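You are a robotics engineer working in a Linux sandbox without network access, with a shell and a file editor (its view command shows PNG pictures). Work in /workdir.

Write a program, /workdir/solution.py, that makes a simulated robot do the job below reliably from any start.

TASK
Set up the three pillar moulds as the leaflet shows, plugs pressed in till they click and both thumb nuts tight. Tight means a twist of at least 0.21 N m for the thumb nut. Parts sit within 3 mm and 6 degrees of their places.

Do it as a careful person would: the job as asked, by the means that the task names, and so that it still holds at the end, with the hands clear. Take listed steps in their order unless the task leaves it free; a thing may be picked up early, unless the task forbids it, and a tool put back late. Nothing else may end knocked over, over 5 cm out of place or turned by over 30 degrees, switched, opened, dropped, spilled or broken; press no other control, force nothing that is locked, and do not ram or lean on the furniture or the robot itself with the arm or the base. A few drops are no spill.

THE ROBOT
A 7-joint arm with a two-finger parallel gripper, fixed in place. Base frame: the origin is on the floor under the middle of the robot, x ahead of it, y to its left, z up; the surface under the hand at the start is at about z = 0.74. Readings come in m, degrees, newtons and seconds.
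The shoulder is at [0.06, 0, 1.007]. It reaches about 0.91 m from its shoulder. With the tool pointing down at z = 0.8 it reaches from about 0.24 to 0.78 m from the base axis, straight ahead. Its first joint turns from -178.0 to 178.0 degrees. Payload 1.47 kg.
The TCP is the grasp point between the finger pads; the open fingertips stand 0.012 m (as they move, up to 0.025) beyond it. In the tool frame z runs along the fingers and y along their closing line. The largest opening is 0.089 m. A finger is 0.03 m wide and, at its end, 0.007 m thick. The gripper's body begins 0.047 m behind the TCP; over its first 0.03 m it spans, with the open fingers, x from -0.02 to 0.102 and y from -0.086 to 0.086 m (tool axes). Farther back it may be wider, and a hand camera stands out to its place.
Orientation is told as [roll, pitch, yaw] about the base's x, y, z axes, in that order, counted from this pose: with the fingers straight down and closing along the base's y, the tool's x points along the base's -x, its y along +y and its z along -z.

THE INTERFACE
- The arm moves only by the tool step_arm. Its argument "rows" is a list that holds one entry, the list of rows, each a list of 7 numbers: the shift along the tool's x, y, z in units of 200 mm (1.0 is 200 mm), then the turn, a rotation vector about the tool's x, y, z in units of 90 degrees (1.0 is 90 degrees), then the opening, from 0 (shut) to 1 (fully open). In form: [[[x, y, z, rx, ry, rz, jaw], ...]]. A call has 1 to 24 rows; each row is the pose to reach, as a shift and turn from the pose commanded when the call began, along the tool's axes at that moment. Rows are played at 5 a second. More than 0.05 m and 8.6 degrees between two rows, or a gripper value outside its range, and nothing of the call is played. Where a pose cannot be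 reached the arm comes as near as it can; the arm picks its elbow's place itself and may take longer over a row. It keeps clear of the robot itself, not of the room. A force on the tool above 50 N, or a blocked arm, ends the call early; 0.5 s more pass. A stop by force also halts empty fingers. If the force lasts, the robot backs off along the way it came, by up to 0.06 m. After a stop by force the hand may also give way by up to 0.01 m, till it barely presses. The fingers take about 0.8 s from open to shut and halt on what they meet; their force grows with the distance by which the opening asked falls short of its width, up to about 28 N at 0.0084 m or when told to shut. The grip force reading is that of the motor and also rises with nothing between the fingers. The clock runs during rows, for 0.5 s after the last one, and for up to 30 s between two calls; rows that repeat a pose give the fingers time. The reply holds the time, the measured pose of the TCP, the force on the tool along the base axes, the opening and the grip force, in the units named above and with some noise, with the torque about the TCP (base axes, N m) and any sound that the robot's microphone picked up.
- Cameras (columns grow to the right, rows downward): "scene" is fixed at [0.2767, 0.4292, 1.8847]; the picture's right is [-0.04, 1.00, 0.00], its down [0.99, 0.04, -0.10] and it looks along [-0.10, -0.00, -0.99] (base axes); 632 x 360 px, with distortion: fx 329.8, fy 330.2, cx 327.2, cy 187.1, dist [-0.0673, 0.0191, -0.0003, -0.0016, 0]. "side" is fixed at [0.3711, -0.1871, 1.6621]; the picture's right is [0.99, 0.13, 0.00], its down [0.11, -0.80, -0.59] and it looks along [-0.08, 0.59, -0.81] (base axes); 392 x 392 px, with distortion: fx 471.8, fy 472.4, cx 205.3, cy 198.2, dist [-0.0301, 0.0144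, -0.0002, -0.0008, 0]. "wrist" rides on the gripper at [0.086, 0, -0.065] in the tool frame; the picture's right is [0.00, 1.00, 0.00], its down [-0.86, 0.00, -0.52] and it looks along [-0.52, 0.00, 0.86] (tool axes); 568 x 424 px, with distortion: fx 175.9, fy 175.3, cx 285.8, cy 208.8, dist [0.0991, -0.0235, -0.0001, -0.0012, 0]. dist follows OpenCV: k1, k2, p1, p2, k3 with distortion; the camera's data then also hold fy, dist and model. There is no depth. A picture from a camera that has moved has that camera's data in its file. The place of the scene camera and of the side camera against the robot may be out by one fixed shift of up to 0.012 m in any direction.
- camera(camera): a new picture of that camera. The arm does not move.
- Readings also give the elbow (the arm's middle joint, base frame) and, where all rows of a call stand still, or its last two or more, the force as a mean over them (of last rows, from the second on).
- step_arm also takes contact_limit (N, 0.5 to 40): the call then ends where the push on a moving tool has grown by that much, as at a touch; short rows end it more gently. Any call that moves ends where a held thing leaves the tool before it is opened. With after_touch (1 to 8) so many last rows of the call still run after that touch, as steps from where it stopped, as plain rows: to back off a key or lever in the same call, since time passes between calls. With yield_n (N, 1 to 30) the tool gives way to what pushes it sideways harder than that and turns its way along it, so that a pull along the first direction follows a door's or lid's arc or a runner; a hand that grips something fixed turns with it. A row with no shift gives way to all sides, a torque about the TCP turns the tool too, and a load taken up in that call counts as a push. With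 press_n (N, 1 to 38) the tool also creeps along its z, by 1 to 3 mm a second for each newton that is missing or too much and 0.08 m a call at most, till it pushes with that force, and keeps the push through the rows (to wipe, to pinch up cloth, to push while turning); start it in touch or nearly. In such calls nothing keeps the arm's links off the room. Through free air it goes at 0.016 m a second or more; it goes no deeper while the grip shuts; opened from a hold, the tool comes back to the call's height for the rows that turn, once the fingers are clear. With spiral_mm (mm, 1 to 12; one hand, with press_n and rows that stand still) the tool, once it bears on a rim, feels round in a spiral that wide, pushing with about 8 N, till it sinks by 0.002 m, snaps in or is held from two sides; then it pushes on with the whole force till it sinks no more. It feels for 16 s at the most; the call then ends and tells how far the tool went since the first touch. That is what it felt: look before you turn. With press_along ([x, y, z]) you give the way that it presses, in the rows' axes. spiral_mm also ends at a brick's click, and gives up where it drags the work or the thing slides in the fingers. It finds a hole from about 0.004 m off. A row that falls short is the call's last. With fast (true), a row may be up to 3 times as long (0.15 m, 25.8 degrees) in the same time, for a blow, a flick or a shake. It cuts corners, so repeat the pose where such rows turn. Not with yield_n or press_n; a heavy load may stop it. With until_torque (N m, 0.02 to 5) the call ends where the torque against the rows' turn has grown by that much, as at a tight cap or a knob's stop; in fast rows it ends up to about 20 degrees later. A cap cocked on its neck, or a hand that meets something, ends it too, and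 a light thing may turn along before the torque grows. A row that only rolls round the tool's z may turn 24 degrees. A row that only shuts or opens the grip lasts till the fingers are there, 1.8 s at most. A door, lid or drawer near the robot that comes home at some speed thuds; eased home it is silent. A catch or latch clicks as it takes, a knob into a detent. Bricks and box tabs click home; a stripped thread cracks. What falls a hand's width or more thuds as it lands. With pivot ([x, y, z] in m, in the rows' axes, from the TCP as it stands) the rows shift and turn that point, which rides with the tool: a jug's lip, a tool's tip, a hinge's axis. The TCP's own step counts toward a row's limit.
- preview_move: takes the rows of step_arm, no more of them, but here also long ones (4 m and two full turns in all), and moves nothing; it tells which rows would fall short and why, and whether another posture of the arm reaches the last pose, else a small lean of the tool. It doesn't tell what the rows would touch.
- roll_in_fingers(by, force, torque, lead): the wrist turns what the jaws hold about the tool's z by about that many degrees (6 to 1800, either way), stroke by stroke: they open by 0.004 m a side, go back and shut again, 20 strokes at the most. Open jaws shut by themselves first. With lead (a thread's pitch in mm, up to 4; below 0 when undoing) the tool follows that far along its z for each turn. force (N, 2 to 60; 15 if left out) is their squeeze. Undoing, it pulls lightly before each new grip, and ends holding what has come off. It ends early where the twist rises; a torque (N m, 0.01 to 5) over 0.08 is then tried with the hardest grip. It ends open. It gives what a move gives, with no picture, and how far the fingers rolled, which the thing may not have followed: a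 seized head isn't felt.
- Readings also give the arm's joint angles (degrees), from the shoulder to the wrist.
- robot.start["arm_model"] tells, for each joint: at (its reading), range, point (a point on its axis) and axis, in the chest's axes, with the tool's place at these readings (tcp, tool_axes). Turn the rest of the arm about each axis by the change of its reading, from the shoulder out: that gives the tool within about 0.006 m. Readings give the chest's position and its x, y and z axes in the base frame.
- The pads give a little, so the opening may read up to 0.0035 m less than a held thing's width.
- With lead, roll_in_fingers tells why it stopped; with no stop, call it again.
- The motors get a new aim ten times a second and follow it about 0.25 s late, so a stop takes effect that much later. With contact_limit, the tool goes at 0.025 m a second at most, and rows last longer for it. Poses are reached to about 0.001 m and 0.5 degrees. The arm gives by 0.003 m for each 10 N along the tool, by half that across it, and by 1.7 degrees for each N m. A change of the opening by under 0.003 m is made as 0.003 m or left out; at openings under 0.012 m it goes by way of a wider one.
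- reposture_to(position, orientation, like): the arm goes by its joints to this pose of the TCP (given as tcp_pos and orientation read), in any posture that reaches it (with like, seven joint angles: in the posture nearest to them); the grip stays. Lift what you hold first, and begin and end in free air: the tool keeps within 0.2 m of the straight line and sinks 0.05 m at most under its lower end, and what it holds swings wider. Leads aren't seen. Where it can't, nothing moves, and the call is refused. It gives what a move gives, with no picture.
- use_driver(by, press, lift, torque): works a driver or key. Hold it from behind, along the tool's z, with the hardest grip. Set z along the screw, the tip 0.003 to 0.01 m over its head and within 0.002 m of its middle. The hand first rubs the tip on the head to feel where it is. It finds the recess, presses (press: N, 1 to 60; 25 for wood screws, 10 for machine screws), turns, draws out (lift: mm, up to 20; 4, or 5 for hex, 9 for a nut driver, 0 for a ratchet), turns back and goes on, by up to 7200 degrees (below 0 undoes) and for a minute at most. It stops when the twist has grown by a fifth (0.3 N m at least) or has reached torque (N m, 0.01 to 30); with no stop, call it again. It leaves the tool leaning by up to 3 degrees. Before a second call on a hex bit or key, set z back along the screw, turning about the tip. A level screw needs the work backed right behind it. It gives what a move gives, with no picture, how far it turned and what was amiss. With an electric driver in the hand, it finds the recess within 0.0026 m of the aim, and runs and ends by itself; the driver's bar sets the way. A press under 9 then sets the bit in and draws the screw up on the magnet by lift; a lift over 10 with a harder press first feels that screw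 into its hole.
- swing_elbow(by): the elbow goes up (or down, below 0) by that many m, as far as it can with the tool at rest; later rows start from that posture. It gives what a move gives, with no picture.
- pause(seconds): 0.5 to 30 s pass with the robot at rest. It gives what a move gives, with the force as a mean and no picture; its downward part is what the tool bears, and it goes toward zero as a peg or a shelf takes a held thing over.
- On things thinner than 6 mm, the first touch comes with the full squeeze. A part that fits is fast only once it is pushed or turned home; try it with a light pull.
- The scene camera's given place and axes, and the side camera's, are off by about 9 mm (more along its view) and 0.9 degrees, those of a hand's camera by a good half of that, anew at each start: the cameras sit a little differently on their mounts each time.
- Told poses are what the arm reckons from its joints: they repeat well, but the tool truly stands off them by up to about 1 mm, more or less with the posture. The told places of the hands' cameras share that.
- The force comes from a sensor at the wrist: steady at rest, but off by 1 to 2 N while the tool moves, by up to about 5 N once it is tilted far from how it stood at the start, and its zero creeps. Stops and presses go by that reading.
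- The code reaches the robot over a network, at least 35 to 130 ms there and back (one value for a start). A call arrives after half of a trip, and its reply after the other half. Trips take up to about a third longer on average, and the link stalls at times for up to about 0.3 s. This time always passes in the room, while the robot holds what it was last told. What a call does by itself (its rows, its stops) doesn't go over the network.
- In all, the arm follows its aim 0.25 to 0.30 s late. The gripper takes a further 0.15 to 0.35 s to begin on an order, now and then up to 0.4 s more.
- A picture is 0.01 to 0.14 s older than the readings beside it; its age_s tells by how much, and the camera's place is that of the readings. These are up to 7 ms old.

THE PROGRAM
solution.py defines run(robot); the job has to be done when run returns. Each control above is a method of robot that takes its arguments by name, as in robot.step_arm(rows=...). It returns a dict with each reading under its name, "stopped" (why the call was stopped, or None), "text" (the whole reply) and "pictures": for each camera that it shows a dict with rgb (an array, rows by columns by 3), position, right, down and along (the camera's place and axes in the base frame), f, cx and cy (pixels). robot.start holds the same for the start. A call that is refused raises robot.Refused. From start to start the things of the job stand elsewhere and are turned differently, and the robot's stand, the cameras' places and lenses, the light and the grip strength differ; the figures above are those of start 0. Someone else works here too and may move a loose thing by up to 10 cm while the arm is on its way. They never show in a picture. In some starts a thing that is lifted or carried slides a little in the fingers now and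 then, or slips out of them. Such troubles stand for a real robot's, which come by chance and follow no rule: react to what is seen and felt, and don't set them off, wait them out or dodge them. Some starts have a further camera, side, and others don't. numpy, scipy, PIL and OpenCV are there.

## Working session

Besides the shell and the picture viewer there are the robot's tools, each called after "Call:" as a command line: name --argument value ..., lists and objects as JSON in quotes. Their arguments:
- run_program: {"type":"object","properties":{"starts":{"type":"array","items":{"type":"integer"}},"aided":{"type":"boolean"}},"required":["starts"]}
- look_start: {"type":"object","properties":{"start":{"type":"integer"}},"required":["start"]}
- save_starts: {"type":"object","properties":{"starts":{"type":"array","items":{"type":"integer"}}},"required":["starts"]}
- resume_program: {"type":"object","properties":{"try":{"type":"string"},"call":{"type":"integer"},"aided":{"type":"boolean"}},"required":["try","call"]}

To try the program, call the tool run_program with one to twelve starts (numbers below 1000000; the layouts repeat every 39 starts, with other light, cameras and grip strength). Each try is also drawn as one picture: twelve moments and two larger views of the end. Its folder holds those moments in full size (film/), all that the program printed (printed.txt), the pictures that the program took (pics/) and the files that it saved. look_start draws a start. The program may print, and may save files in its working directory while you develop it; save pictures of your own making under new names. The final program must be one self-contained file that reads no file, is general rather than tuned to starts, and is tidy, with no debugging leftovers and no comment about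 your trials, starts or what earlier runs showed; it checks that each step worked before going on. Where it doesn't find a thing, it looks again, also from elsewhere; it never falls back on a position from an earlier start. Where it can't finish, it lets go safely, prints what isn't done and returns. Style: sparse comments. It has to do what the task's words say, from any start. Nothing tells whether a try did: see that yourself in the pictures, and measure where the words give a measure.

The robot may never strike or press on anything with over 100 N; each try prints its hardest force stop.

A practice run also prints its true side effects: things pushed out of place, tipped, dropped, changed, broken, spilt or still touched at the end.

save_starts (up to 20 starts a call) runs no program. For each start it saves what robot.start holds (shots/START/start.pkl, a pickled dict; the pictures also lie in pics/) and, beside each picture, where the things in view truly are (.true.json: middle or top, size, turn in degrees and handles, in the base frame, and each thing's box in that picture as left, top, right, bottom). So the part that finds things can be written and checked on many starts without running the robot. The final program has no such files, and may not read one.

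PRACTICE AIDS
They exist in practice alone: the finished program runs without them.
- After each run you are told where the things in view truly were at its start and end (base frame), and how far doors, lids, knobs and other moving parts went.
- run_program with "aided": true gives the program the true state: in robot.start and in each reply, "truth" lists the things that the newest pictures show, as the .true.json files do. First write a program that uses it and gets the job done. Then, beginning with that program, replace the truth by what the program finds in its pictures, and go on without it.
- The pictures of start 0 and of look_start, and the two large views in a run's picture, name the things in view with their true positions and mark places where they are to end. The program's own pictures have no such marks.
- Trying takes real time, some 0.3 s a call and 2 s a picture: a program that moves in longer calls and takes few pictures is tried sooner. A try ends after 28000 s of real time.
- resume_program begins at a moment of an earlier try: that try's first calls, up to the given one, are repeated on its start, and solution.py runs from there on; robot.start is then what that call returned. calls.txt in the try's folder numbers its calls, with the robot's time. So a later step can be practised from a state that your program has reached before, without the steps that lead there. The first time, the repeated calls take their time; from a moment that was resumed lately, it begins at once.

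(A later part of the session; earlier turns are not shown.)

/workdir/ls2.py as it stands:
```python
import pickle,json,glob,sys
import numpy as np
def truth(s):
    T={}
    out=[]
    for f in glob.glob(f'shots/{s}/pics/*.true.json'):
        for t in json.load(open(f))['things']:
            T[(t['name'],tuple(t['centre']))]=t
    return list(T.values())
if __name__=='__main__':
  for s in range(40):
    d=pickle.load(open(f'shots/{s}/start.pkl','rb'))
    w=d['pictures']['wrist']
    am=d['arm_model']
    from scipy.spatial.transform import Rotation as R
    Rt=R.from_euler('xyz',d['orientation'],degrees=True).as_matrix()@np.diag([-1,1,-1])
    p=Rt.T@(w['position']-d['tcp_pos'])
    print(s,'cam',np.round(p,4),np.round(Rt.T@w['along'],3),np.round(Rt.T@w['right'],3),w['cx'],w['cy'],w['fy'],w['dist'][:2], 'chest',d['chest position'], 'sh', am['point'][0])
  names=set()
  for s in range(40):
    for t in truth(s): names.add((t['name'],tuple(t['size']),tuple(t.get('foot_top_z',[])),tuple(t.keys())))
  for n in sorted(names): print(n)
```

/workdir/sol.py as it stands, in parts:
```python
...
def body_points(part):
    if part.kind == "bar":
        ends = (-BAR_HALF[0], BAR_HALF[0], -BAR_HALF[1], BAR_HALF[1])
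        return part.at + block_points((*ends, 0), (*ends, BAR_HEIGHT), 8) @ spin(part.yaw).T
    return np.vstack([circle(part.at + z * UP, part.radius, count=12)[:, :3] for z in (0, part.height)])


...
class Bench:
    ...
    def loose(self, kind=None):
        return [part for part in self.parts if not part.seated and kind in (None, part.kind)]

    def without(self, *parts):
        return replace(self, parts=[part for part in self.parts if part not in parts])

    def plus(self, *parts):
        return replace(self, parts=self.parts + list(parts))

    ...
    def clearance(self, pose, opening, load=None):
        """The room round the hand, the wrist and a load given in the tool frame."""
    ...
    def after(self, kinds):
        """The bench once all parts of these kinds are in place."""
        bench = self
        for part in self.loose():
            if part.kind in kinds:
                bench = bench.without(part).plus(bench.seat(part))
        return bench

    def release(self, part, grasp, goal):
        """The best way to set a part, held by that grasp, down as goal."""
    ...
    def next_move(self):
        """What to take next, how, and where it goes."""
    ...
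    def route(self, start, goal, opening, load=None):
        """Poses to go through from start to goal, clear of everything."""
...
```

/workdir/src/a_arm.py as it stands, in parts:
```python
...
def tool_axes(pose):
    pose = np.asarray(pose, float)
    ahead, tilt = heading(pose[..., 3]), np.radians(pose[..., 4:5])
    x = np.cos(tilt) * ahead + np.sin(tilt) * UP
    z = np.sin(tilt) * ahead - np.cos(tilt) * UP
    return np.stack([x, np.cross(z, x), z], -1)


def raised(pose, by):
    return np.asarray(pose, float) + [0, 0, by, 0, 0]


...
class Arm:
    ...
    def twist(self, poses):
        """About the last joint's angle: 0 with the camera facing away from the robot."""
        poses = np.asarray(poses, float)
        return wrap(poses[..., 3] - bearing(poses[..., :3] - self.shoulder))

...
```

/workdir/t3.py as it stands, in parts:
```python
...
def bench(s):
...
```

```bash
cd /workdir && cat src/c_things.py
```

```text
# ---------------------------------------------------------------- the things on the table

COLOURS = ("yellow", "red", "blue")
TINTS = np.array([[0, 0, -1.0], [0, -1.0, 0], [-1.0, 0, 0]])
RING_TINTS = np.array([[0, 1.0, -1.0], [1.0, -1.0, 0], [-1.0, 0, 1.0]])
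PLUG_FOOT, PLUG_FLANGE, PLUG_HEIGHT = 7.0, 12.5, 25.0
TUBE_HEIGHT, TUBE_WALL = 80.0, 2.7
BAR_HALF, BAR_HEIGHT = (125.0, 9.0), 14.0
NUT_RADIUS, NUT_HEIGHT = 14.0, 15.0
PIN_LENGTH, PIN_HEAD, PIN_RADIUS, PIN_FOOT = 117.0, 19.0, 7.5, 8.0
BLOCK_HALF, BLOCK_HEIGHT = (65.0, 25.0), 40.0
LEAFLET_HALF, LEAFLET_HEIGHT, LEAFLET_LEAN = 210.0, 300.0, 0.17


@dataclass(eq=False)
class Part:
    kind: str
    size: int = 0
    at: np.ndarray = None       # the middle of its underside
    yaw: float = 0.0
    seated: bool = False

    def __str__(self):
        which = {"plug": COLOURS, "tube": ("slim", "medium", "wide")}.get(self.kind)
        return f"{which[self.size]} {self.kind}" if which else self.kind

    @property
    def stack(self):
        """Its shape as cylinders (radius, bottom, top); the last one is gripped."""
        more = 4.0 * self.size
        return {"plug": [(12 + more, 0, PLUG_FOOT), (19 + more, PLUG_FOOT, PLUG_FLANGE),
                         (14.5 + more, PLUG_FLANGE, PLUG_HEIGHT)],
                "tube": [(18 + more, 0, TUBE_HEIGHT)],
                "bar": [(BAR_HALF[1], 0, BAR_HEIGHT)],
                "nut": [(NUT_RADIUS, 0, NUT_HEIGHT)],
                "pin": [(PIN_RADIUS, PIN_LENGTH - PIN_HEAD, PIN_LENGTH)]}[self.kind]

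    @property
    def radius(self):
        return max(radius for radius, _, _ in self.stack)

    @property
    def height(self):
        return self.stack[-1][2]

    @property
    def width(self):
        return 2 * self.stack[-1][0]

    def outline(self, view):
        top = self.at + self.height * UP
        if self.kind == "tube":
            return circle(top, self.radius - TUBE_WALL, count=48)
        if self.kind == "bar":
            along = heading(self.yaw)
            return np.vstack([circle(top + x * along, 8.7, tint, 16) for x, tint in zip(SOCKET_X, RING_TINTS)]
                             + [circle(top + x * along, 4.6, DARK, 16) for x in POST_X])
        return silhouette(view, self.at, self.stack, DARK if self.kind == "pin" else TINTS[self.size * (self.kind == "plug")])


@dataclass
class Leaflet:
    at: np.ndarray              # the middle of its front foot edge
    yaw: float

    def face(self, xs, zs):
        x, z = np.meshgrid(xs, zs)
        return self.at + np.stack([x, z * LEAFLET_LEAN, z], -1) @ spin(self.yaw).T

    def local(self, points):
        """Along its foot, in front of its leaning face, and up."""
        x, y, z = np.moveaxis((points - self.at) @ spin(self.yaw), -1, 0)
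        return x, (z * LEAFLET_LEAN - y) / np.hypot(1, LEAFLET_LEAN), z

    def distance(self, points):
        x, ahead, z = self.local(points)
        gaps = np.stack([ahead, abs(x) - LEAFLET_HALF, z - LEAFLET_HEIGHT], -1)
        return norm(np.maximum(gaps, 0)) + np.minimum(gaps.max(-1), 0)

    def covers(self, eye, points):
        (eye_x, near, _), (x, far, _) = self.local(eye), self.local(points)
        across = eye_x + (x - eye_x) * near / np.maximum(near - far, 1e-6)
        return (far < 4) & (np.minimum(abs(across), abs(x)) < LEAFLET_HALF + 2)


def find_leaflet(views):
    """Its face is the plane on which the views agree; its sides show against the tan wall."""
    def agreement(guess):
        face = Leaflet(np.array([0, guess[0], 0]), guess[1]).face(np.arange(-120, 121, 3), np.arange(15, 200, 3))
        prints = []
        for view in near:
            rgb, seen = view.colours(face)
            grey = np.log(rgb.mean(-1) + 0.1)
            detail = np.clip(grey - cv2.GaussianBlur(grey, (0, 0), 4), -0.15, 0.15)
            prints.append(detail * cv2.erode(np.float32(seen), np.ones((5, 5))))
        return (sum(prints) ** 2 - sum(one ** 2 for one in prints)).sum()

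    near = [view for view in views if abs(view.position[0]) < 200]
    y, yaw = max(itertools.product(range(50, 170, 5), range(-15, 16, 3)), key=agreement)
    y, yaw = max(itertools.product(range(y - 4, y + 5), range(yaw - 2, yaw + 3)), key=agreement)
    leaflet = Leaflet(np.array([0.0, y, 0.0]), yaw)
    xs = np.arange(-450, 451)
    face = leaflet.face(xs, np.arange(130, 230, 3))
    step = np.r_[np.ones(25), -np.ones(25)]
    score = np.zeros(len(xs))
    for view in views:
        rgb, seen = view.colours(face)
        tan = ramp(chroma(rgb)[1], 0.02, 0.08)
        score += (smooth(tan, step[None]) * (smooth(seen, abs(step)[None]) > 49.5)).sum(0)
    width = int(2 * LEAFLET_HALF)
    middle = xs[np.argmax(score[:-width] - score[width:])] + LEAFLET_HALF
    return Leaflet(leaflet.at + middle * heading(yaw), yaw)


def find_table(views, leaflet):
    """The white table's left, right, front and back edges; the wall rises from the last."""
    def outline(values, view):
        left, right, front, back = values
        edges = np.vstack([segment([left, -90, 0], [left, 180, 0], [1, 0, 0], count=16),
                           segment([right, -90, 0], [right, 180, 0], [-1, 0, 0], TINTS[0], 16),
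                           segment([-460, front, 0], [460, front, 0], [0, 1, 0], count=40),
                           segment([-460, back, 0], [460, back, 0], [0, -1, 0], TINTS[0], 60)])
        return only(edges, ~leaflet.covers(view.position, edges[:, :3]))

    return fit_outline(views, [-485, 485, -115, 205], outline, (20, 10, 4, 2))


def chroma(rgb):
    """Red against green, and green against blue."""
    total = rgb.sum(-1) + 0.05
    return (rgb[..., 0] - rgb[..., 1]) / total, (rgb[..., 1] - rgb[..., 2]) / total


def ramp(value, low, high):
    return np.clip((value - low) / (high - low), 0, 1)


def looks(colour, rgb):
    """How much each pixel has this colour, from 0 to 1."""
    redness, yellowness = chroma(rgb)
    if colour == "yellow":
        return ramp(yellowness, 0.11, 0.16) * ramp(yellowness - redness, 0.0, 0.05)
    if colour == "red":
        return ramp(redness - yellowness, 0.08, 0.16)
    if colour == "blue":
        return ramp(-yellowness, 0.06, 0.11)
    return ramp(rgb.mean(-1), 0.6, 0.45) * ramp(abs(redness), 0.07, 0.045) * ramp(abs(yellowness + 0.01), 0.09, 0.06)


def ring_kernel(inner, outer, step):
    half = int(outer / step) + 1
    offsets = plane_grid(*[step * np.arange(-half, half + 1)] * 2, 0)
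    weight = ramp(norm(offsets), inner - step / 2, inner + step / 2) * ramp(norm(offsets), outer + step / 2, outer - step / 2)
    return np.float32(weight / weight.sum()), np.float32(unit(offsets))


def smooth(image, kernel):
    return cv2.filter2D(np.float32(image), -1, kernel, borderType=cv2.BORDER_CONSTANT)


def blob(colour, radius, gap):
    """Scores a patch of one colour with other colours round it."""
    def score(rgb, seen, step):
        mask = looks(colour, rgb) * seen
        disc, ring = ring_kernel(-9, radius - 1, step)[0], ring_kernel(radius + gap, radius + gap + 5, step)[0]
        support = smooth(seen, disc)
        return smooth(mask, disc) / (support + 0.01) - smooth(mask, ring) / (smooth(seen, ring) + 0.01), support
    return score


def rim(radius):
    """Scores a grey ring that is darker inside."""
    def score(rgb, seen, step):
        grey = np.log(rgb.mean(-1) + 0.1)
        slope = np.stack([cv2.Sobel(grey, -1, *order) / 8 / step for order in ((1, 0), (0, 1))], -1)
        slope *= (seen / np.hypot(norm(slope), 0.03))[..., None]
        ring, outward = ring_kernel(radius - TUBE_WALL - 1, radius - TUBE_WALL + 0.5, step)
        rise = sum(smooth(slope[..., k], ring * outward[..., k]) for k in (0, 1))
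        redness, yellowness = chroma(rgb)
        tinted = np.maximum(ramp(abs(redness), 0.03, 0.06), ramp(abs(yellowness), 0.05, 0.1)) * seen
        support = smooth(seen, ring)
        return (rise - smooth(tinted, ring_kernel(radius - TUBE_WALL + 0.5, radius - 0.5, step)[0])) / (support + 0.01), support
    return score


def score_map(views, leaflet, grid, score):
    """A score over a level grid, averaged over the views; steep ones count most."""
    total = weights = 0
    for view in views:
        rgb, seen = view.colours(grid)
        value, support = score(rgb, seen & ~leaflet.covers(view.position, grid), grid[0, 1, 0] - grid[0, 0, 0])
        weight = ramp(support, 0.5, 0.9) * unit(view.position - grid)[..., 2] ** 4
        total, weights = total + weight * value, weights + weight
    return total / (weights + 0.02)


def spot(part, views, leaflet, area, others=()):
    """The likeliest place of a part within (x0, x1, y0, y1), apart from the others: score, part."""
    def grid_at(z, step=2.0, margin=32):
        return plane_grid(np.arange(area[0] - margin, area[1] + margin, step),
                          np.arange(area[2] - margin, area[3] + margin, step), part.at[2] + z)

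    if part.kind == "bar":
        grid = grid_at(BAR_HEIGHT, margin=90)
        yellow, score, blue = (score_map(views, leaflet, grid, blob(colour, 8, 3)) for colour in COLOURS)
    else:
        grid, scorer = {
            "plug": lambda: (grid_at(PLUG_FLANGE), blob(COLOURS[part.size], part.radius, 4)),
            "tube": lambda: (grid_at(TUBE_HEIGHT, 1.0), rim(part.radius)),
            "nut": lambda: (grid_at(NUT_HEIGHT / 2), blob("yellow", NUT_RADIUS, 2)),
            "pin": lambda: (grid_at(PIN_LENGTH - PIN_HEAD / 2), blob("black", PIN_RADIUS, 6)),
        }[part.kind]()
        score = score_map(views, leaflet, grid, scorer)
    x, y = grid[..., 0], grid[..., 1]
    score[(x < area[0]) | (x > area[1]) | (y < area[2]) | (y > area[3])] = -1
    for other in others:
        if other.kind != "bar":
            score[norm((grid - other.at)[..., :2]) < other.radius + part.radius - 4] = -1
    if part.kind != "bar":
        best = np.unravel_index(score.argmax(), score.shape)
        return score[best], replace(part, at=np.array([x[best], y[best], part.at[2]]))

    cells = np.column_stack(np.unravel_index(np.argsort(-score, axis=None)[:60], score.shape))
    yaws = np.arange(-180, 180, 1.0)
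    total = score[tuple(cells.T)][:, None]
    for marks, offset in ((yellow, SOCKET_X[0]), (blue, SOCKET_X[2])):
        there = np.float32(cells[:, None, ::-1] + heading(yaws)[:, :2] * (offset - SOCKET_X[1]) / 2)
        total = total + cv2.remap(np.float32(marks), there[..., 0], there[..., 1], cv2.INTER_LINEAR)
    cell, turn = np.unravel_index(total.argmax(), total.shape)
    at = grid[tuple(cells[cell])] - SOCKET_X[1] * heading(yaws[turn]) - BAR_HEIGHT * UP
    return total.max() / 3, replace(part, at=at, yaw=yaws[turn])


def measure(part, views, reaches=(5, 3, 2)):
    """The part's place from its outline in the views that look down on it best: share, part."""
    views = [view for view in views if view.colours(part.outline(view)[:, :3])[1].mean() > 0.5]
    views = sorted(views, key=lambda view: norm(view.position - part.at))[:3]
    if not views:
        return 0.0, part

    def moved(values):
        return replace(part, at=part.at + [values[0], values[1], 0], yaw=part.yaw + values[2])

    values, share = fit_outline(views, np.zeros(3), lambda values, view: moved(values).outline(view), reaches, 0.05)
    return share, moved(values)
```

```bash
cd /workdir && cat src/d_plan.py; cat src/x_survey.py; cat dev.py; cat t3.py
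```

```text
# ---------------------------------------------------------------- planning

STEPS = ("plug", "tube", "bar", "nut", "pin")
SEAT_Z = {"plug": 12.0, "tube": 24.5, "bar": 104.5, "nut": 128.0, "pin": 21.0}
GRIP_Z = {"plug": 14.5, "tube": 50.0, "bar": 3.0, "nut": 3.0, "pin": 101.0}
STEEPEST_FIT = {"plug": 0, "tube": 20, "bar": 20, "nut": 0, "pin": 20}
TILTS = (0, 10, -10, 20, -20, 30, -30, 40, 50)
CARRY_Z = 150.0
PLAY = 12.0
WALL_GAP = 6.0


@dataclass
class Grasp:
    yaw: float
    tilt: float = 0.0
    along: float = 0.0          # how far from its middle the bar is held
    cost: float = 0.0

    def pose(self, part):
        """The hand's pose with the part between the shut fingers."""
        axes = tool_axes([0, 0, 0, self.yaw, self.tilt])
        off_middle = -np.clip(0.3 * self.tilt, -10, 10)
        corner = (15.5 - abs(off_middle)) * abs(axes[2, 0])
        crossing = part.at + self.along * heading(part.yaw) + (GRIP_Z[part.kind] + corner) * UP
        return np.array([*(crossing - axes @ [off_middle, 0, tip_reach(part.width)]), self.yaw, self.tilt])


def solid(part):
    """A part as an upright prism: x, y, yaw, half length, half width, rounding, top."""
    top = part.at[2] + part.height
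    if part.kind == "bar":
        return (*part.at[:2], part.yaw, *BAR_HALF, 0, top)
    return (*part.at[:2], 0, 0, 0, part.radius, top)


def solid_distance(points, shape):
    x, y, yaw, length, width, rounding, top = shape
    flat = abs((points[..., :2] - [x, y]) @ spin(yaw)[:2, :2]) - [length, width]
    side = norm(np.maximum(flat, 0)) + np.minimum(flat.max(-1), 0) - rounding
    above = points[..., 2] - top
    return np.hypot(np.maximum(side, 0), np.maximum(above, 0)) + np.minimum(np.maximum(side, above), 0)


@functools.lru_cache(None)
def hand_points(opening):
    return np.vstack(hand_pieces(opening))


def body_points(part):
    if part.kind == "bar":
        ends = (-BAR_HALF[0], BAR_HALF[0], -BAR_HALF[1], BAR_HALF[1])
        return part.at + block_points((*ends, 0), (*ends, BAR_HEIGHT), 8) @ spin(part.yaw).T
    return np.vstack([circle(part.at + z * UP, part.radius, count=12)[:, :3] for z in (0, part.height)])


@dataclass
class Bench:
    """What stands where, and how the hand can get at it."""
    arm: Arm
    leaflet: Leaflet
    edges: np.ndarray
    parts: list = field(default_factory=list)
    block: tuple = None

    def loose(self, kind=None):
        return [part for part in self.parts if not part.seated and kind in (None, part.kind)]

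    def without(self, *parts):
        return replace(self, parts=[part for part in self.parts if part not in parts])

    def plus(self, *parts):
        return replace(self, parts=self.parts + list(parts))

    def solids(self):
        fixed = [(0, 0, 0, *BASE_HALF, 0, BASE_TOP), (0, 0, 0, 146, 11, 0, 8)]
        fixed += [(x, 0, 0, 0, 0, bore + 4, SOCKET_TOP) for x, bore in zip(SOCKET_X, SOCKET_BORE)]
        fixed += [(x, 0, 0, 0, 0, POST_RADIUS, POST_TOP) for x in POST_X]
        fixed += [(edge + side * 270, 0, 0, 130, 300, 0, 130) for edge, side in zip(self.edges[:2], (-1, 1))]
        return fixed + [solid(part) for part in self.parts] + ([self.block] if self.block else [])

    def gap(self, points, enough=25.0):
        """The least distance from these points to anything but the table top."""
        least = min(enough, self.edges[3] + WALL_GAP - points[:, 1].max(), self.leaflet.distance(points).min())
        low, high = points.min(0), points.max(0)
        for shape in self.solids():
            reach = np.hypot(*shape[3:5]) + shape[5] + least
            if low[2] < shape[6] + least and (low[:2] - reach < shape[:2]).all() and (high[:2] + reach > shape[:2]).all():
                near = points[points[:, 2] < shape[6] + max(least, 1)]
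                least = min(least, solid_distance(near, shape).min(initial=least))
        return least

    def clearance(self, pose, opening, load=None):
        """The room round the hand, the wrist and a load given in the tool frame."""
        axes = tool_axes(pose)
        hand = hand_points(round(opening))
        points = pose[:3] + (hand if load is None else np.vstack([hand, load])) @ axes.T
        least = min(self.gap(points), points[:len(hand)][hand[:, 2] < -20, 2].min() - 3)
        if abs(pose[4]) > 25:
            least = min(least, self.gap(self.arm.forearm(pose), 80) - 55)
        return least

    def strain(self, part, grasp):
        """What a grasp costs in room and reach; infinite if it can't be made."""
        pose = grasp.pose(part)
        high = raised(pose, CARRY_Z - part.at[2])
        slack = self.arm.slack([pose, high]).min()
        twist = abs(self.arm.twist(pose))
        sideways = abs(grasp.tilt * np.sin(np.radians(twist)))
        if slack < 8 or twist > 168 or sideways > 32:
            return np.inf
        room = self.clearance(pose, part.width + PLAY)
        if room < 2.5:
            return np.inf
        return (0.2 * max(0, 14 - room) ** 2 + 0.4 * max(0, 30 - slack) + max(0, sideways - 12)
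                + 0.3 * max(0, twist - 135) + 0.01 * twist)

    def grasps(self, part, tilts, alongs=None):
        """The best grasp of a part at each of these tilts that allows one."""
        others = self.without(part)
        bar = part.kind == "bar"
        for tilt in tilts:
            options = [Grasp(yaw, tilt, along)
                       for yaw in ((part.yaw, part.yaw + 180) if bar else range(-180, 180, 10))
                       for along in (alongs or ((0, -20, 20, -40, 40) if bar else (0,)))]
            for option in options:
                option.cost = others.strain(part, option) + 0.15 * abs(option.along)
            best = min(options, key=lambda option: option.cost)
            if np.isfinite(best.cost):
                yield best

    def can_take(self, part, tilts=TILTS):
        return next(self.grasps(part, tilts), None) is not None

    def seat(self, part):
        """The part as it is to stand just after it has been put in."""
        x = {"bar": 0.0}.get(part.kind, SOCKET_X[part.size])
        if part.kind in ("nut", "pin"):
            taken = [other.at[0] for other in self.parts if other.seated and other.kind == part.kind]
            x = next(x for x in (POST_X if part.kind == "nut" else SOCKET_X) if all(abs(x - used) > 20 for used in taken))
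        return replace(part, at=np.array([x, 0.0, SEAT_Z[part.kind]]), yaw=0.0, seated=True)

    def after(self, kinds):
        """The bench once all parts of these kinds are in place."""
        bench = self
        for part in self.loose():
            if part.kind in kinds:
                bench = bench.without(part).plus(bench.seat(part))
        return bench

    def release(self, part, grasp, goal):
        """The best way to set a part, held by that grasp, down as goal."""
        bench = self.without(part)
        if goal.seated:
            under = {"tube": "plug", "bar": "tube", "nut": "bar", "pin": "bar"}.get(part.kind)
            bench = bench.without(*[other for other in self.parts if other.seated and other.kind == under])
        yaws = [goal.yaw + grasp.yaw - part.yaw] if part.kind == "bar" else range(-180, 180, 10)
        options = [replace(grasp, yaw=yaw) for yaw in yaws]
        for option in options:
            option.cost = bench.strain(goal, option)
        return min(options, key=lambda option: option.cost)

    def fitting(self, part):
        """The cheapest way from where a part stands straight to its seat: cost, grasp, goal."""
        goal, best = self.seat(part), (np.inf, None, None)
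        for tilt in [tilt for tilt in TILTS if abs(tilt) <= STEEPEST_FIT[part.kind]]:
            if abs(tilt) < best[0]:
                for grasp in self.grasps(part, [tilt]):
                    cost = grasp.cost + self.release(part, grasp, goal).cost + abs(tilt)
                    best = min(best, (cost, grasp, goal), key=lambda way: way[0])
        return best

    def clearing(self, part):
        """The cheapest way to move a part to where it is easy to take: cost, grasp, goal."""
        others = self.without(part)
        then = others.after(STEPS[:STEPS.index(part.kind)])
        left, right, front, back = self.edges
        spots = plane_grid(np.arange(left + 60, right - 59, 20), np.arange(front + 45, back - 70, 15), 0).reshape(-1, 3)
        goals = [replace(part, at=at, yaw=0.0 if abs(wrap(part.yaw)) < 90 else 180.0) for at in spots]
        room = np.array([min(bench.gap(body_points(goal) * [1, 1, 0], 70) for bench in (others, then)) for goal in goals])
        costs = (70 - room) + 0.05 * norm(spots - part.at) + 0.1 * abs(spots[:, 1])
        goals = [goals[k] for k in np.argsort(costs) if room[k] > 15]
        ways = sorted(self.grasps(part, TILTS), key=lambda grasp: grasp.cost + 0.5 * abs(grasp.tilt))
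        for grasp in ways[:3]:
            for goal in goals[:40]:
                if self.release(part, grasp, goal).cost < 25 and then.plus(goal).fitting(goal)[0] < 45:
                    return grasp.cost + 0.5 * abs(grasp.tilt), grasp, goal
        return np.inf, None, None

    def next_move(self):
        """What to take next, how, and where it goes."""
        kind = next(kind for kind in STEPS if self.loose(kind))
        movable = [part for part in self.loose() if part.kind != "pin"]
        for part in movable:
            earlier = STEPS[:STEPS.index(part.kind)]
            if part.kind != kind and abs(part.at[0]) < 300 and not self.after(earlier).can_take(part):
                cost, grasp, goal = self.clearing(part)
                if grasp:
                    return part, grasp, goal
        ways = [(*self.fitting(part), part) for part in self.loose(kind)]
        if min(way[0] for way in ways) > 45:
            ways += [(cost + 45, grasp, goal, part) for part in self.loose(kind) if part in movable
                     for cost, grasp, goal in [self.clearing(part)]]
        cost, grasp, goal, part = min(ways, key=lambda way: way[0])
        if np.isfinite(cost):
            return part, grasp, goal
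        for part in sorted(movable, key=lambda part: min(norm(part.at - other.at) for other in self.loose(kind))):
            freed = self.without(part)
            if any(np.isfinite(freed.fitting(other)[0]) or freed.can_take(other) and not self.can_take(other)
                   for other in freed.loose(kind)):
                cost, grasp, goal = self.clearing(part)
                if grasp:
                    return part, grasp, goal
        raise Trouble(f"the hand finds no room to take and fit a {kind}")

    def route(self, start, goal, opening, load=None):
        """Poses to go through from start to goal, clear of everything."""
        def room(pose):
            return min(self.clearance(pose, opening, load), self.arm.slack(pose) + 4)

        def length(a, b):
            return len(self.arm.line(a, b)) + 4

        start, goal = np.array(start, float), np.array(goal, float)
        needed = min(12.0, room(start) - 1, room(goal) - 1)
        z = max(start[2], goal[2])
        hubs = [np.array([x, y, z, end[3], tilt])
                for end in (start, goal) for y in (-15.0, -55.0)
                for x in (end[0], 0.6 * end[0] + 0.4 * self.arm.shoulder[0])
                for tilt in {round(end[4]), round(end[4]) if load is not None else 0}]
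        nodes = [start, goal] + [hub for hub in hubs if room(hub) >= 12 and abs(self.arm.twist(hub)) < 172]
        queue, reached = [(0, [0])], set()
        while queue:
            _, path = heapq.heappop(queue)
            if path[-1] in reached:
                continue
            if len(path) > 1 and any(room(pose) < needed for pose in self.arm.line(nodes[path[-2]], nodes[path[-1]], 20, 6)):
                continue
            if path[-1] == 1:
                return [nodes[k] for k in path[1:]]
            reached.add(path[-1])
            so_far = sum(length(nodes[a], nodes[b]) for a, b in zip(path, path[1:]))
            for k in set(range(len(nodes))) - reached:
                rest = length(nodes[k], goal) if k != 1 else 0
                heapq.heappush(queue, (so_far + length(nodes[path[-1]], nodes[k]) + rest, path + [k]))
        raise Trouble("there is no clear way for the hand")


import pickle
def project(c,P):
    P=np.asarray(P,float); d=P-c['position']
    z=d@c['along']; x=d@c['right']/z; y=d@c['down']/z
    k1,k2,p1,p2,k3=c['dist']; r2=x*x+y*y; g=1+r2*(k1+r2*(k2+r2*k3))
    u=x*g+2*p1*x*y+p2*(r2+2*x*x); v=y*g+p1*(r2+2*y*y)+2*p2*x*y
    out=np.stack([c['f']*u+c['cx'],c['fy']*v+c['cy']],-1)
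    out[(z<0.01)|(r2>4.5)]=-1000
    return out
def ortho(c,o,yaw,ext,res,z):
    a=np.array([np.cos(yaw),np.sin(yaw),0]); b=np.array([np.sin(yaw),-np.cos(yaw),0])
    U,V=np.meshgrid(np.arange(-ext[0],ext[0],res),np.arange(ext[1],-ext[2],-res))
    P=np.array([o[0],o[1],z])+U[...,None]*b+V[...,None]*a
    m=project(c,P).astype(np.float32)
    return cv2.remap(c['rgb'][...,::-1].copy(),m[...,0],m[...,1],cv2.INTER_CUBIC)
def coarse_base(c):
    im=ortho(c,(0.3,0.1),0,(0.8,0.6,0.6),0.002,0.752).astype(np.float32)
    im=cv2.GaussianBlur(im,(0,0),1)
    b,g,r=im[...,0],im[...,1],im[...,2]
    m=((g>r*1.08+2)&(b>r*0.85)&(g>b*0.95)).astype(np.uint8)
    m=cv2.morphologyEx(m,cv2.MORPH_CLOSE,np.ones((7,7),np.uint8))
    m=cv2.morphologyEx(m,cv2.MORPH_OPEN,np.ones((5,5),np.uint8))
    best=(1e9,None,0)
    for k in cv2.findContours(m,cv2.RETR_EXTERNAL,cv2.CHAIN_APPROX_NONE)[0]:
        (x,y),(w,h),a=cv2.minAreaRect(k)
        if w<h: w,h,a=h,w,a+90
        e=abs(w*2-270)+abs(h*2-80)
        if e<best[0]: best=(e,np.array([0.9-y*0.002,0.9-x*0.002]),np.radians(-a))
    return best
def run(robot):
    arm=Arm(robot); log=[]
    def pic(tag,cam='wrist'):
        c=arm.picture(cam); log.append((tag,cam,c,{k:v for k,v in arm.reply.items() if k not in('pictures','truth')})); return c
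    for k,c in robot.start['pictures'].items(): log.append(('start',k,c,{k:v for k,v in robot.start.items() if k not in('pictures',)}))
    e,o,yaw=min([coarse_base(c) for c in robot.start['pictures'].values()],key=lambda b:b[0])
    for sw in (0,40,-80):
        if e<45: break
        az=bearing(arm.tcp-arm.shoulder)+sw
        p=arm.shoulder+heading(az)*280
        arm.move([p[0],p[1],420,az+arm.twist(arm.pose)*0.5,0])
        e,o,yaw=min([coarse_base(pic('again',c)) for c in robot.start['pictures']],key=lambda b:b[0])
    if np.cos(yaw)*(o[0]-.06)+np.sin(yaw)*o[1]<0: yaw+=np.pi
    arm.frame=Frame(np.array([o[0]*1000,o[1]*1000,740.]),np.degrees(yaw)-90)
    p=arm.pose; p[1]=min(p[1],-20); p[2]=max(p[2],330); arm.move(p)
    sgn=1 if arm.twist(arm.pose)>0 else -1
    try:
        for x,z,yaw in ((40,270,90),(60,185,90),(0,185,0),(-60,185,-90),(-40,270,-90)):
            arm.move([x*sgn,-45 if yaw==0 else -20,z,90+yaw*sgn,0]); pic('base')
        arm.move(raised(arm.pose,0)+[0,-20,0,0,0])
        for u in (-450,-300,-150,0,150,300,450):
            d=norm(np.array([u,20])-arm.shoulder[:2]); tilt=np.clip(10+(d-400)/350*21,10,33)
            cam=np.array([u,50-(tilt-10)*2.5,340.]); yaw=bearing(cam-arm.shoulder)
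            pose=np.array([0,0,0,yaw,tilt]); pose[:3]=cam-tool_axes(pose)@[86,0,-65]
            while arm.slack(pose)<20: pose[:3]-=heading(yaw)*5
            arm.move(pose); pic('survey')
    except Trouble as t: print('TROUBLE',t,arm.reply['text'])
    print('t',arm.reply['time_s'],'e',e)
    pickle.dump((arm.frame.origin,arm.frame.yaw,log),open('log.pkl','wb'))
import pickle,glob,os,sys,time,re
import numpy as np, cv2
from mont import mont
np.set_printoptions(precision=2,suppress=True,linewidth=170)
def build():
    src=''.join(open(f).read() for f in sorted(glob.glob('/workdir/src/[a-w]_*.py')))
    open('/workdir/sol.py','w').write(src)
build()
import sol as S
from ls2 import truth
def survey(s):
    f=sorted(glob.glob(f'runs/*_start{s}/log.pkl'))[0]
    o,y,L=pickle.load(open(f,'rb'))
    return S.Frame(o,y),L
def draw(v,P,sc=2,col=(0,255,255),im=None,px=False):
    if im is None: im=cv2.resize(v.lens['rgb'][...,::-1],None,fx=sc,fy=sc,interpolation=cv2.INTER_CUBIC)
    for u in (P if px else v.project(P)).reshape(-1,2):
        if abs(u).max()<2000: cv2.circle(im,(int((u[0]+.5)*sc),int((u[1]+.5)*sc)),1,col,-1)
    return im
def tool(r,frame):
    a=S.Arm.__new__(S.Arm); a.reply=r; a.frame=frame
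    return a.tcp,a.axes,a.width
def load(s):
    fr,L=survey(s)
    L=[l for l in L if l[0] in('base','survey')]
    V=[S.View(c) for t_,k,c,r in L]
    a,b=S.spot_base(V[0])[1],S.spot_base(V[4])[1]
    fr=S.Frame((a.origin+b.origin)/2,(a.yaw+b.yaw)/2)
    for v,l in zip(V,L): v.locate(fr).hide_hand(*tool(l[3],fr),12)
    f,m,sh=S.calibrate(V,fr)
    for v,l in zip(V,L): v.free[:]=1; v.locate(f,m).hide_hand(*tool(l[3],f))
    return f,m,sh,V,L
def true_parts(s,f):
    out={}
    for t in truth(s%39):
        n=t['name']; p=f.point(np.array(t['centre'])*1000); y=S.wrap(t['yaw']-f.yaw)
        if 'plug' in n: k='plug%d'%int(np.argmin(abs(np.array([38,46,54])-1000*max(t['size'][:2]))))
        elif 'tube' in n: k='tube%d'%['slim','medium','wide'].index(n.split()[0])
        elif n in('thumb nut','wick pin','wick bar','pin block'): k=n.split()[1]
        elif n=='mould leaflet': k='leaflet'
        else: continue
        out.setdefault(k,[]).append((p,y))
    return out
import functools
def cached(s):
    fn=f'cache/{s}.pkl'
    if not os.path.exists(fn):
        f,m,sh,V,L=load(s); os.makedirs('cache',exist_ok=True); pickle.dump((f.origin,f.yaw,m),open(fn,'wb'))
    o,y,m=pickle.load(open(fn,'rb')); f=S.Frame(o,y)
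    L=[l for l in survey(s)[1] if l[0] in('base','survey')]
    V=[S.View(l[2]).locate(f,m) for l in L]
    for v,l in zip(V,L): v.hide_hand(*tool(l[3],f)); v.balance()
    return f,m,V,L
COL=[(0,200,255),(0,0,255),(255,80,0),(0,90,160),(0,160,0),(255,0,255),(0,0,0),(160,160,0),(120,120,255),(255,180,120),(120,120,120),(0,255,0),(128,0,128)]
def scatter(D,fx,xr,yr,size=800):
    im=np.full((size,size,3),255,np.uint8)
    px=lambda x,y:(int((x-xr[0])/(xr[1]-xr[0])*size),int(size-(y-yr[0])/(yr[1]-yr[0])*size))
    for r,ax in ((xr,0),(yr,1)):
        st=10**np.floor(np.log10((r[1]-r[0])/3))
        for g in np.arange(np.ceil(r[0]/st)*st,r[1],st):
            a,b=(px(g,yr[0]),px(g,yr[1])) if ax==0 else (px(xr[0],g),px(xr[1],g))
            cv2.line(im,a,b,(220,220,220)); cv2.putText(im,'%.2g'%(g if abs(g)>1e-9 else 0),(a[0]+2,a[1]-3),0,.4,(0,0,0))
    for i,(k,a) in enumerate(D.items()):
        for x,y in zip(*fx(a)): cv2.circle(im,px(x,y),1,COL[i%13],-1)
        cv2.putText(im,k,(size-80,20+16*i),0,.55,COL[i%13],2)
    return im
from dev import *
B=pickle.load(open('bases.pkl','rb'))
def bench(s):
    class R: start=pickle.load(open(f'shots/{s}/start.pkl','rb'))
    arm=S.Arm(R); o,yaw=B[s]
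    f=S.Frame(np.array([o[0]*1000,o[1]*1000,740]),np.round(np.degrees(yaw)/45)*45-90); lf=None
    if glob.glob(f'runs/*_start{s}/log.pkl'): f,m,V,L=cached(s); lf=S.find_leaflet(V)
    arm.frame=f; T=true_parts(s,f)
    if lf is None:
        lf=S.Leaflet(np.array([0,110.,0]),0)
        for p,y in T.get('leaflet',[]): lf=S.Leaflet((p-47.5*S.heading(y+90))*[1,1,0],y)
    parts=[S.Part(k.rstrip('012'),int(k[-1]) if k[-1] in '012' else 0,p*[1,1,0]+[0,0,8*(k=='pin')],y if k=='bar' else 0) for k,l in T.items() if k not in('leaflet','block') for p,y in l]
    P=np.array([p.at for p in parts if p.kind=='pin']); d=max([a-b for a in P for b in P],key=S.norm)
    return S.Bench(arm,lf,np.array([-485,485,-114,max(207,max(p.at[1]+p.radius+1 for p in parts))]),parts,(*P.mean(0)[:2],S.bearing(d),65,25,0,40))
if __name__=='__main__':
  for s in map(int,sys.argv[1:]):
    b=bench(s); t=time.time(); out=[]; pose=np.array([300,-20,300,90,0.]); pose[0]=b.arm.shoulder[0]
    try:
        for _ in range(25):
            if not b.loose(): break
            part,g,goal=b.next_move(); r=b.release(part,g,goal)
            A=S.raised(g.pose(part),150-part.at[2]); C=S.raised(r.pose(goal),150-goal.at[2])
            n1=len(b.route(pose,A,part.width+12)); load=(S.body_points(part)-g.pose(part)[:3])@S.tool_axes(A)
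            n2=len(b.without(part).route(A,C,part.width,load)); pose=C
            out.append('%s%d%s %d/%d:%d>%d:%d%s'%(part.kind[:2],part.size,'' if goal.seated else '*(%d,%d)'%tuple(goal.at[:2]),g.yaw,g.tilt,g.cost,r.yaw,r.cost,"'"*(n1+n2-2)))
            b=b.without(part).plus(goal)
    except S.Trouble as e: out.append('FAIL '+str(e)+str([(str(p),p.at[:2].round()) for p in b.loose()][:3]))
    print(s,len(b.parts),' '.join(out),'%.0fs'%(time.time()-t),flush=True)
```

View /workdir/start0/pics/000_scene.png

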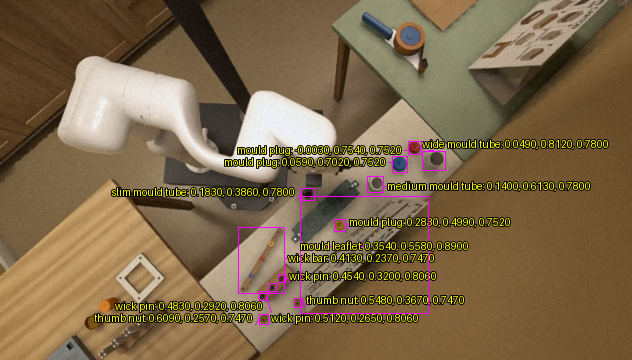

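```bash
cd /workdir && ls runs v | head -80 && cat mont.py pr.sh ls2.py && python3 -c "
import json;print(open('shots/0/pics/000_scene.true.json').read()[:2500])"
```

```text
runs:
003_start9
004_start9
005_start9
006_start9
007_start9
008_start9
009_start9
010_start9
011_start0
011_start17
011_start19
011_start22
011_start35
011_start36
012_start9
013_start9

v:
a.png
a1.png
a2.png
b.png
c.png
c0.png
l1.png
l2.png
s0.png
w0.png
import sys,cv2,numpy as np
def mont(files,out,cols=2,scale=1.0,labels=None):
    ims=[cv2.imread(f) if isinstance(f,str) else f for f in files]
    ims=[cv2.resize(i,None,fx=scale,fy=scale,interpolation=cv2.INTER_CUBIC if scale>1 else cv2.INTER_AREA) for i in ims]
    h=max(i.shape[0] for i in ims);w=max(i.shape[1] for i in ims)
    rows=(len(ims)+cols-1)//cols
    M=np.zeros((rows*h,cols*w,3),np.uint8)
    for k,i in enumerate(ims):
        r,c=divmod(k,cols);M[r*h:r*h+i.shape[0],c*w:c*w+i.shape[1]]=i
        if labels: cv2.putText(M,str(labels[k]),(c*w+4,r*h+16),0,0.55,(0,255,255),2)
    cv2.imwrite(out,M)
if __name__=='__main__':
    mont(sys.argv[4:],sys.argv[1],int(sys.argv[2]),float(sys.argv[3]))
#!/bin/bash
# print a run's log, shortened
sed -e "s/; the commanded pose[^'\"]*\(row's line, as far along as the tool got\|measured one\)//g" -e "s/[{,] \?'stopped in row [0-9]*': [^}]*//" -e "s/stop None //" -e 's/stopped in row//' -e 's/the force on the tool changed by as much as was asked/TOUCH/' -e "s/ q \[[^]]*\]//" $1/printed.txt | cut -c1-${2:-330}
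import pickle,json,glob,sys
import numpy as np
def truth(s):
    T={}
    out=[]
    for f in glob.glob(f'shots/{s}/pics/*.true.json'):
        for t in json.load(open(f))['things']:
            T[(t['name'],tuple(t['centre']))]=t
    return list(T.values())
if __name__=='__main__':
  for s in range(40):
    d=pickle.load(open(f'shots/{s}/start.pkl','rb'))
    w=d['pictures']['wrist']
    am=d['arm_model']
    from scipy.spatial.transform import Rotation as R
    Rt=R.from_euler('xyz',d['orientation'],degrees=True).as_matrix()@np.diag([-1,1,-1])
    p=Rt.T@(w['position']-d['tcp_pos'])
    print(s,'cam',np.round(p,4),np.round(Rt.T@w['along'],3),np.round(Rt.T@w['right'],3),w['cx'],w['cy'],w['fy'],w['dist'][:2], 'chest',d['chest position'], 'sh', am['point'][0])
  names=set()
  for s in range(40):
    for t in truth(s): names.add((t['name'],tuple(t['size']),tuple(t.get('foot_top_z',[])),tuple(t.keys())))
  for n in sorted(names): print(n)
{"time_s": 0.0, "things": [{"name": "slim mould tube", "centre": [0.183, 0.386, 0.78], "size": [0.036, 0.036, 0.08], "yaw": -164.0, "tilt": 0, "foot_top_z": [0.74, 0.82], "box": [301, 188, 314, 200]}, {"name": "wick pin", "centre": [0.454, 0.32, 0.806], "size": [0.015, 0.015, 0.116], "yaw": 136.0, "tilt": 1, "foot_top_z": [0.748, 0.865], "box": [278, 274, 285, 282]}, {"name": "medium mould tube", "centre": [0.14, 0.613, 0.78], "size": [0.044, 0.044, 0.08], "yaw": -107.0, "tilt": 0, "foot_top_z": [0.74, 0.82], "box": [367, 176, 383, 192]}, {"name": "wick pin", "centre": [0.483, 0.292, 0.806], "size": [0.015, 0.015, 0.116], "yaw": 136.0, "tilt": 1, "foot_top_z": [0.748, 0.865], "box": [269, 283, 276, 291]}, {"name": "wide mould tube", "centre": [0.049, 0.812, 0.78], "size": [0.052, 0.052, 0.08], "yaw": 61.0, "tilt": 0, "foot_top_z": [0.74, 0.82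], "box": [422, 151, 445, 170]}, {"name": "wick pin", "centre": [0.512, 0.265, 0.806], "size": [0.015, 0.015, 0.116], "yaw": 136.0, "tilt": 1, "foot_top_z": [0.748, 0.865], "box": [259, 291, 267, 300]}, {"name": "wick bar", "centre": [0.413, 0.237, 0.747], "size": [0.25, 0.018, 0.014], "yaw": -29.0, "tilt": 0, "foot_top_z": [0.74, 0.754], "box": [238, 227, 284, 293]}, {"name": "mould plug", "centre": [0.283, 0.499, 0.752], "size": [0.038, 0.038, 0.025], "yaw": -29.0, "tilt": 0, "foot_top_z": [0.74, 0.765], "box": [334, 219, 345, 231]}, {"name": "mould plug", "centre": [-0.003, 0.754, 0.752], "size": [0.046, 0.046, 0.025], "yaw": 158.0, "tilt": 0, "foot_top_z": [0.74, 0.765], "box": [408, 141, 421, 154]}, {"name": "mould plug", "centre": [0.059, 0.702, 0.752], "size": [0.054, 0.054, 0.025], "yaw": -157.0, "tilt": 0, "foot_top_z": [0.74, 0.765], "box": [392, 156, 407, 172]}, {"name": "thumb nut", "centre": [0.548, 0.367, 0.747], "size": [0.028, 0.028, 0.015], "yaw": 99.0, "tilt": 0, "foot_top_z": [0.74, 0.755], "box": [294, 298, 302, 307]}, {"name": "thumb nut", "centre": [0.609, 0.257, 0.747], "size": [0.028, 0.028, 0.015], "yaw": -175.0, "tilt": 0, "foot_top_z": [0.74, 0.755], "box": [259, 314, 268, 324]}, {"name": "mould leaflet", "centre": [0.354, 0.558, 0.89], "size": [0.42, 0.095, 0.3], "yaw": -46.0, "tilt": 0, "foot_top_z": [0.74, 1.04], "box": [300, 196, 428, 313]}]}
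```

```bash
cd /workdir && cat > t4.py <<'E'
from t3 import *
for s in map(int,sys.argv[1:]):
    b=bench(s).after(('plug','tube','bar','nut'))
    print(s,'shoulder',b.arm.shoulder,'leaflet',b.leaflet,'block',np.round(b.block))
    pose=np.array([112,0,165,90,0.])
    while b.loose():
        part,g,goal=b.next_move(); r=b.release(part,g,goal)
        A=S.raised(g.pose(part),150-part.at[2]); C=S.raised(r.pose(goal),150-goal.at[2])
        load=(S.body_points(part)-g.pose(part)[:3])@S.tool_axes(A)
        o=b.without(part)
        print(A,C,'room',b.clearance(A,27),o.clearance(A,15,load),o.clearance(C,15,load),'twist',b.arm.twist([A,C]))
        for nm,f in (('go',lambda:b.route(pose,A,27)),('carry',lambda:o.route(A,C,15,load))):
            try: print(nm,len(f()))
            except S.Trouble: print(nm,'FAIL')
        pose=C; b=o.plus(goal)
E
python3 t4.py 7 8 10
```

```text
7 shoulder [  49.57 -408.27  267.  ] leaflet Leaflet(at=array([  0., 110.,   0.]), yaw=0) block [254.  13. 179.  65.  25.   0.  40.]
[293.52  12.6  276.08  20.     0.  ] [-66.     0.   276.08 160.     0.  ] room 25.0 25.0 25.0 twist [-39.9   54.19]
go 1
carry 2
[253.92  12.6  276.08  20.     0.  ] [ -5.     0.   276.08 100.     0.  ] room 25.0 25.0 25.0 twist [-44.1    2.39]
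go 1
carry 2
[213.62  13.3  276.08  70.     0.  ] [ 62.     0.   276.08  30.     0.  ] room 25.0 25.0 25.0 twist [  1.26 -58.26]
go 1
carry 3
8 shoulder [  95.44 -396.9   266.9 ] leaflet Leaflet(at=array([  2.87, 107.92,   0.  ]), yaw=np.float64(0.0)) block [253.  -9. 176.  65.  25.   0.  40.]
[292.79 -11.46 276.08  10.     0.  ] [-66.     0.   276.08 160.     0.  ] room 25.0 25.0 25.0 twist [-52.89  47.87]
go 1
carry 2
[253.19  -8.63 276.08  20.     0.  ] [ -5.     0.   276.08 100.     0.  ] room 25.0 25.0 25.0 twist [-47.89  -4.2 ]
go 1
carry 2
[212.89  -6.51 276.08  70.     0.  ] [ 62.     0.   276.08 150.     0.  ] room 25.0 25.0 25.0 twist [-3.26 55.18]
go 1
carry 2
10 shoulder [  46.81 -393.15  266.9 ] leaflet Leaflet(at=array([85.56, 79.07,  0.  ]), yaw=np.float64(0.0)) block [ 287.   21. -176.   65.   25.    0.   40.]
[326.68  24.04 276.08  20.     0.  ] [-66.     0.   276.08 160.     0.  ] room 25.0 25.0 25.0 twist [-36.14  53.99]
go 1
carry 2
[287.09  21.21 276.08  20.     0.  ] [ -5.     0.   276.08 120.     0.  ] room 25.0 25.0 25.0 twist [-39.89  22.49]
go 1
carry 2
[247.49  18.38 276.08  40.     0.  ] [ 62.     0.   276.08  30.     0.  ] room 25.0 25.0 25.0 twist [-24.   -57.79]
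go 1
carry 2
```

```bash
cd /workdir && (python3 t3.py 7 > o1.txt & python3 t3.py 8 > o2.txt; wait); cat o1.txt o2.txt
```

```text
7 12 pl2 100/0:0>20:3 pl1 140/0:0>140:4 pl0 170/0:0>170:5 tu2 130/0:0>40:0' tu0 150/0:1>140:0 tu1 140/0:4>150:0 ba0 2/0:0>180:0 nu0 40/0:0>110:0'' FAIL there is no clear way for the hand[('pin', array([214.,  13.])), ('pin', array([254.,  13.])), ('pin', array([294.,  13.]))] 5s
8 12 nu0*(415,6) 90/20:17>50:0 pl2 130/0:0>20:3 pl1 120/0:0>140:4 pl0 100/0:0>170:5 tu1 140/0:0>100:0 tu0 160/-10:1>160:0'' tu2 140/10:3>150:0 ba0 345/0:0>180:0 nu0 50/0:0>120:0 FAIL there is no clear way for the hand[('pin', array([213.,  -7.])), ('pin', array([253.,  -9.])), ('pin', array([293., -11.]))] 9s
```

```bash
cd /workdir && cat > t4.py <<'E'
from t3 import *
for s in map(int,sys.argv[1:]):
    b=bench(s).after(('plug','tube','bar'))
    print(s,'shoulder',b.arm.shoulder,'leaflet',b.leaflet,'block',np.round(b.block))
    pose=np.array([0,0,165,90,0.])
    while b.loose('nut'):
        part,g,goal=b.next_move(); r=b.release(part,g,goal)
        A=S.raised(g.pose(part),150-part.at[2]); C=S.raised(r.pose(goal),150-goal.at[2])
        load=(S.body_points(part)-g.pose(part)[:3])@S.tool_axes(A)
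        o=b.without(part)
        print(A,C,'room',b.clearance(A,40),o.clearance(A,28,load),o.clearance(C,28,load),'twist',b.arm.twist([A,C]))
        for nm,f in (('go',lambda:b.route(pose,A,40)),('carry',lambda:o.route(A,C,28,load))):
            try: print(nm,len(f()))
            except S.Trouble: print(nm,'FAIL')
        pose=C; b=o.plus(goal)
E
python3 t4.py 7 8 10
```

```text
7 shoulder [  49.57 -408.27  267.  ] leaflet Leaflet(at=array([  0., 110.,   0.]), yaw=0) block [254.  13. 179.  65.  25.   0.  40.]
[383.32  85.43 177.87  40.     0.  ] [-112.      0.    177.87  110.      0.  ] room 25.0 25.0 24.16609194718914 twist [-15.94  -1.59]
go 2
carry 2
[327.46  81.89 177.87  60.     0.  ] [112.     0.   177.87  80.     0.  ] room 25.0 25.0 24.16609194718914 twist [-0.45 -1.31]
go FAIL
carry 1
8 shoulder [  95.44 -396.9   266.9 ] leaflet Leaflet(at=array([  2.87, 107.92,   0.  ]), yaw=np.float64(0.0)) block [253.  -9. 176.  65.  25.   0.  40.]
[299.15  88.24 177.87  70.     0.  ] [-112.      0.    177.87  120.      0.  ] room 17.86765999476853 17.86765999476853 24.16609194718914 twist [2.78 2.41]
go 2
carry 2Traceback (most recent call last):
  File "/workdir/t4.py", line 7, in <module>
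    part,g,goal=b.next_move(); r=b.release(part,g,goal)
                ~~~~~~~~~~~^^
  File "/workdir/sol.py", line 929, in next_move
    raise Trouble(f"the hand finds no room to take and fit a {kind}")
sol.Trouble: the hand finds no room to take and fit a nut
```

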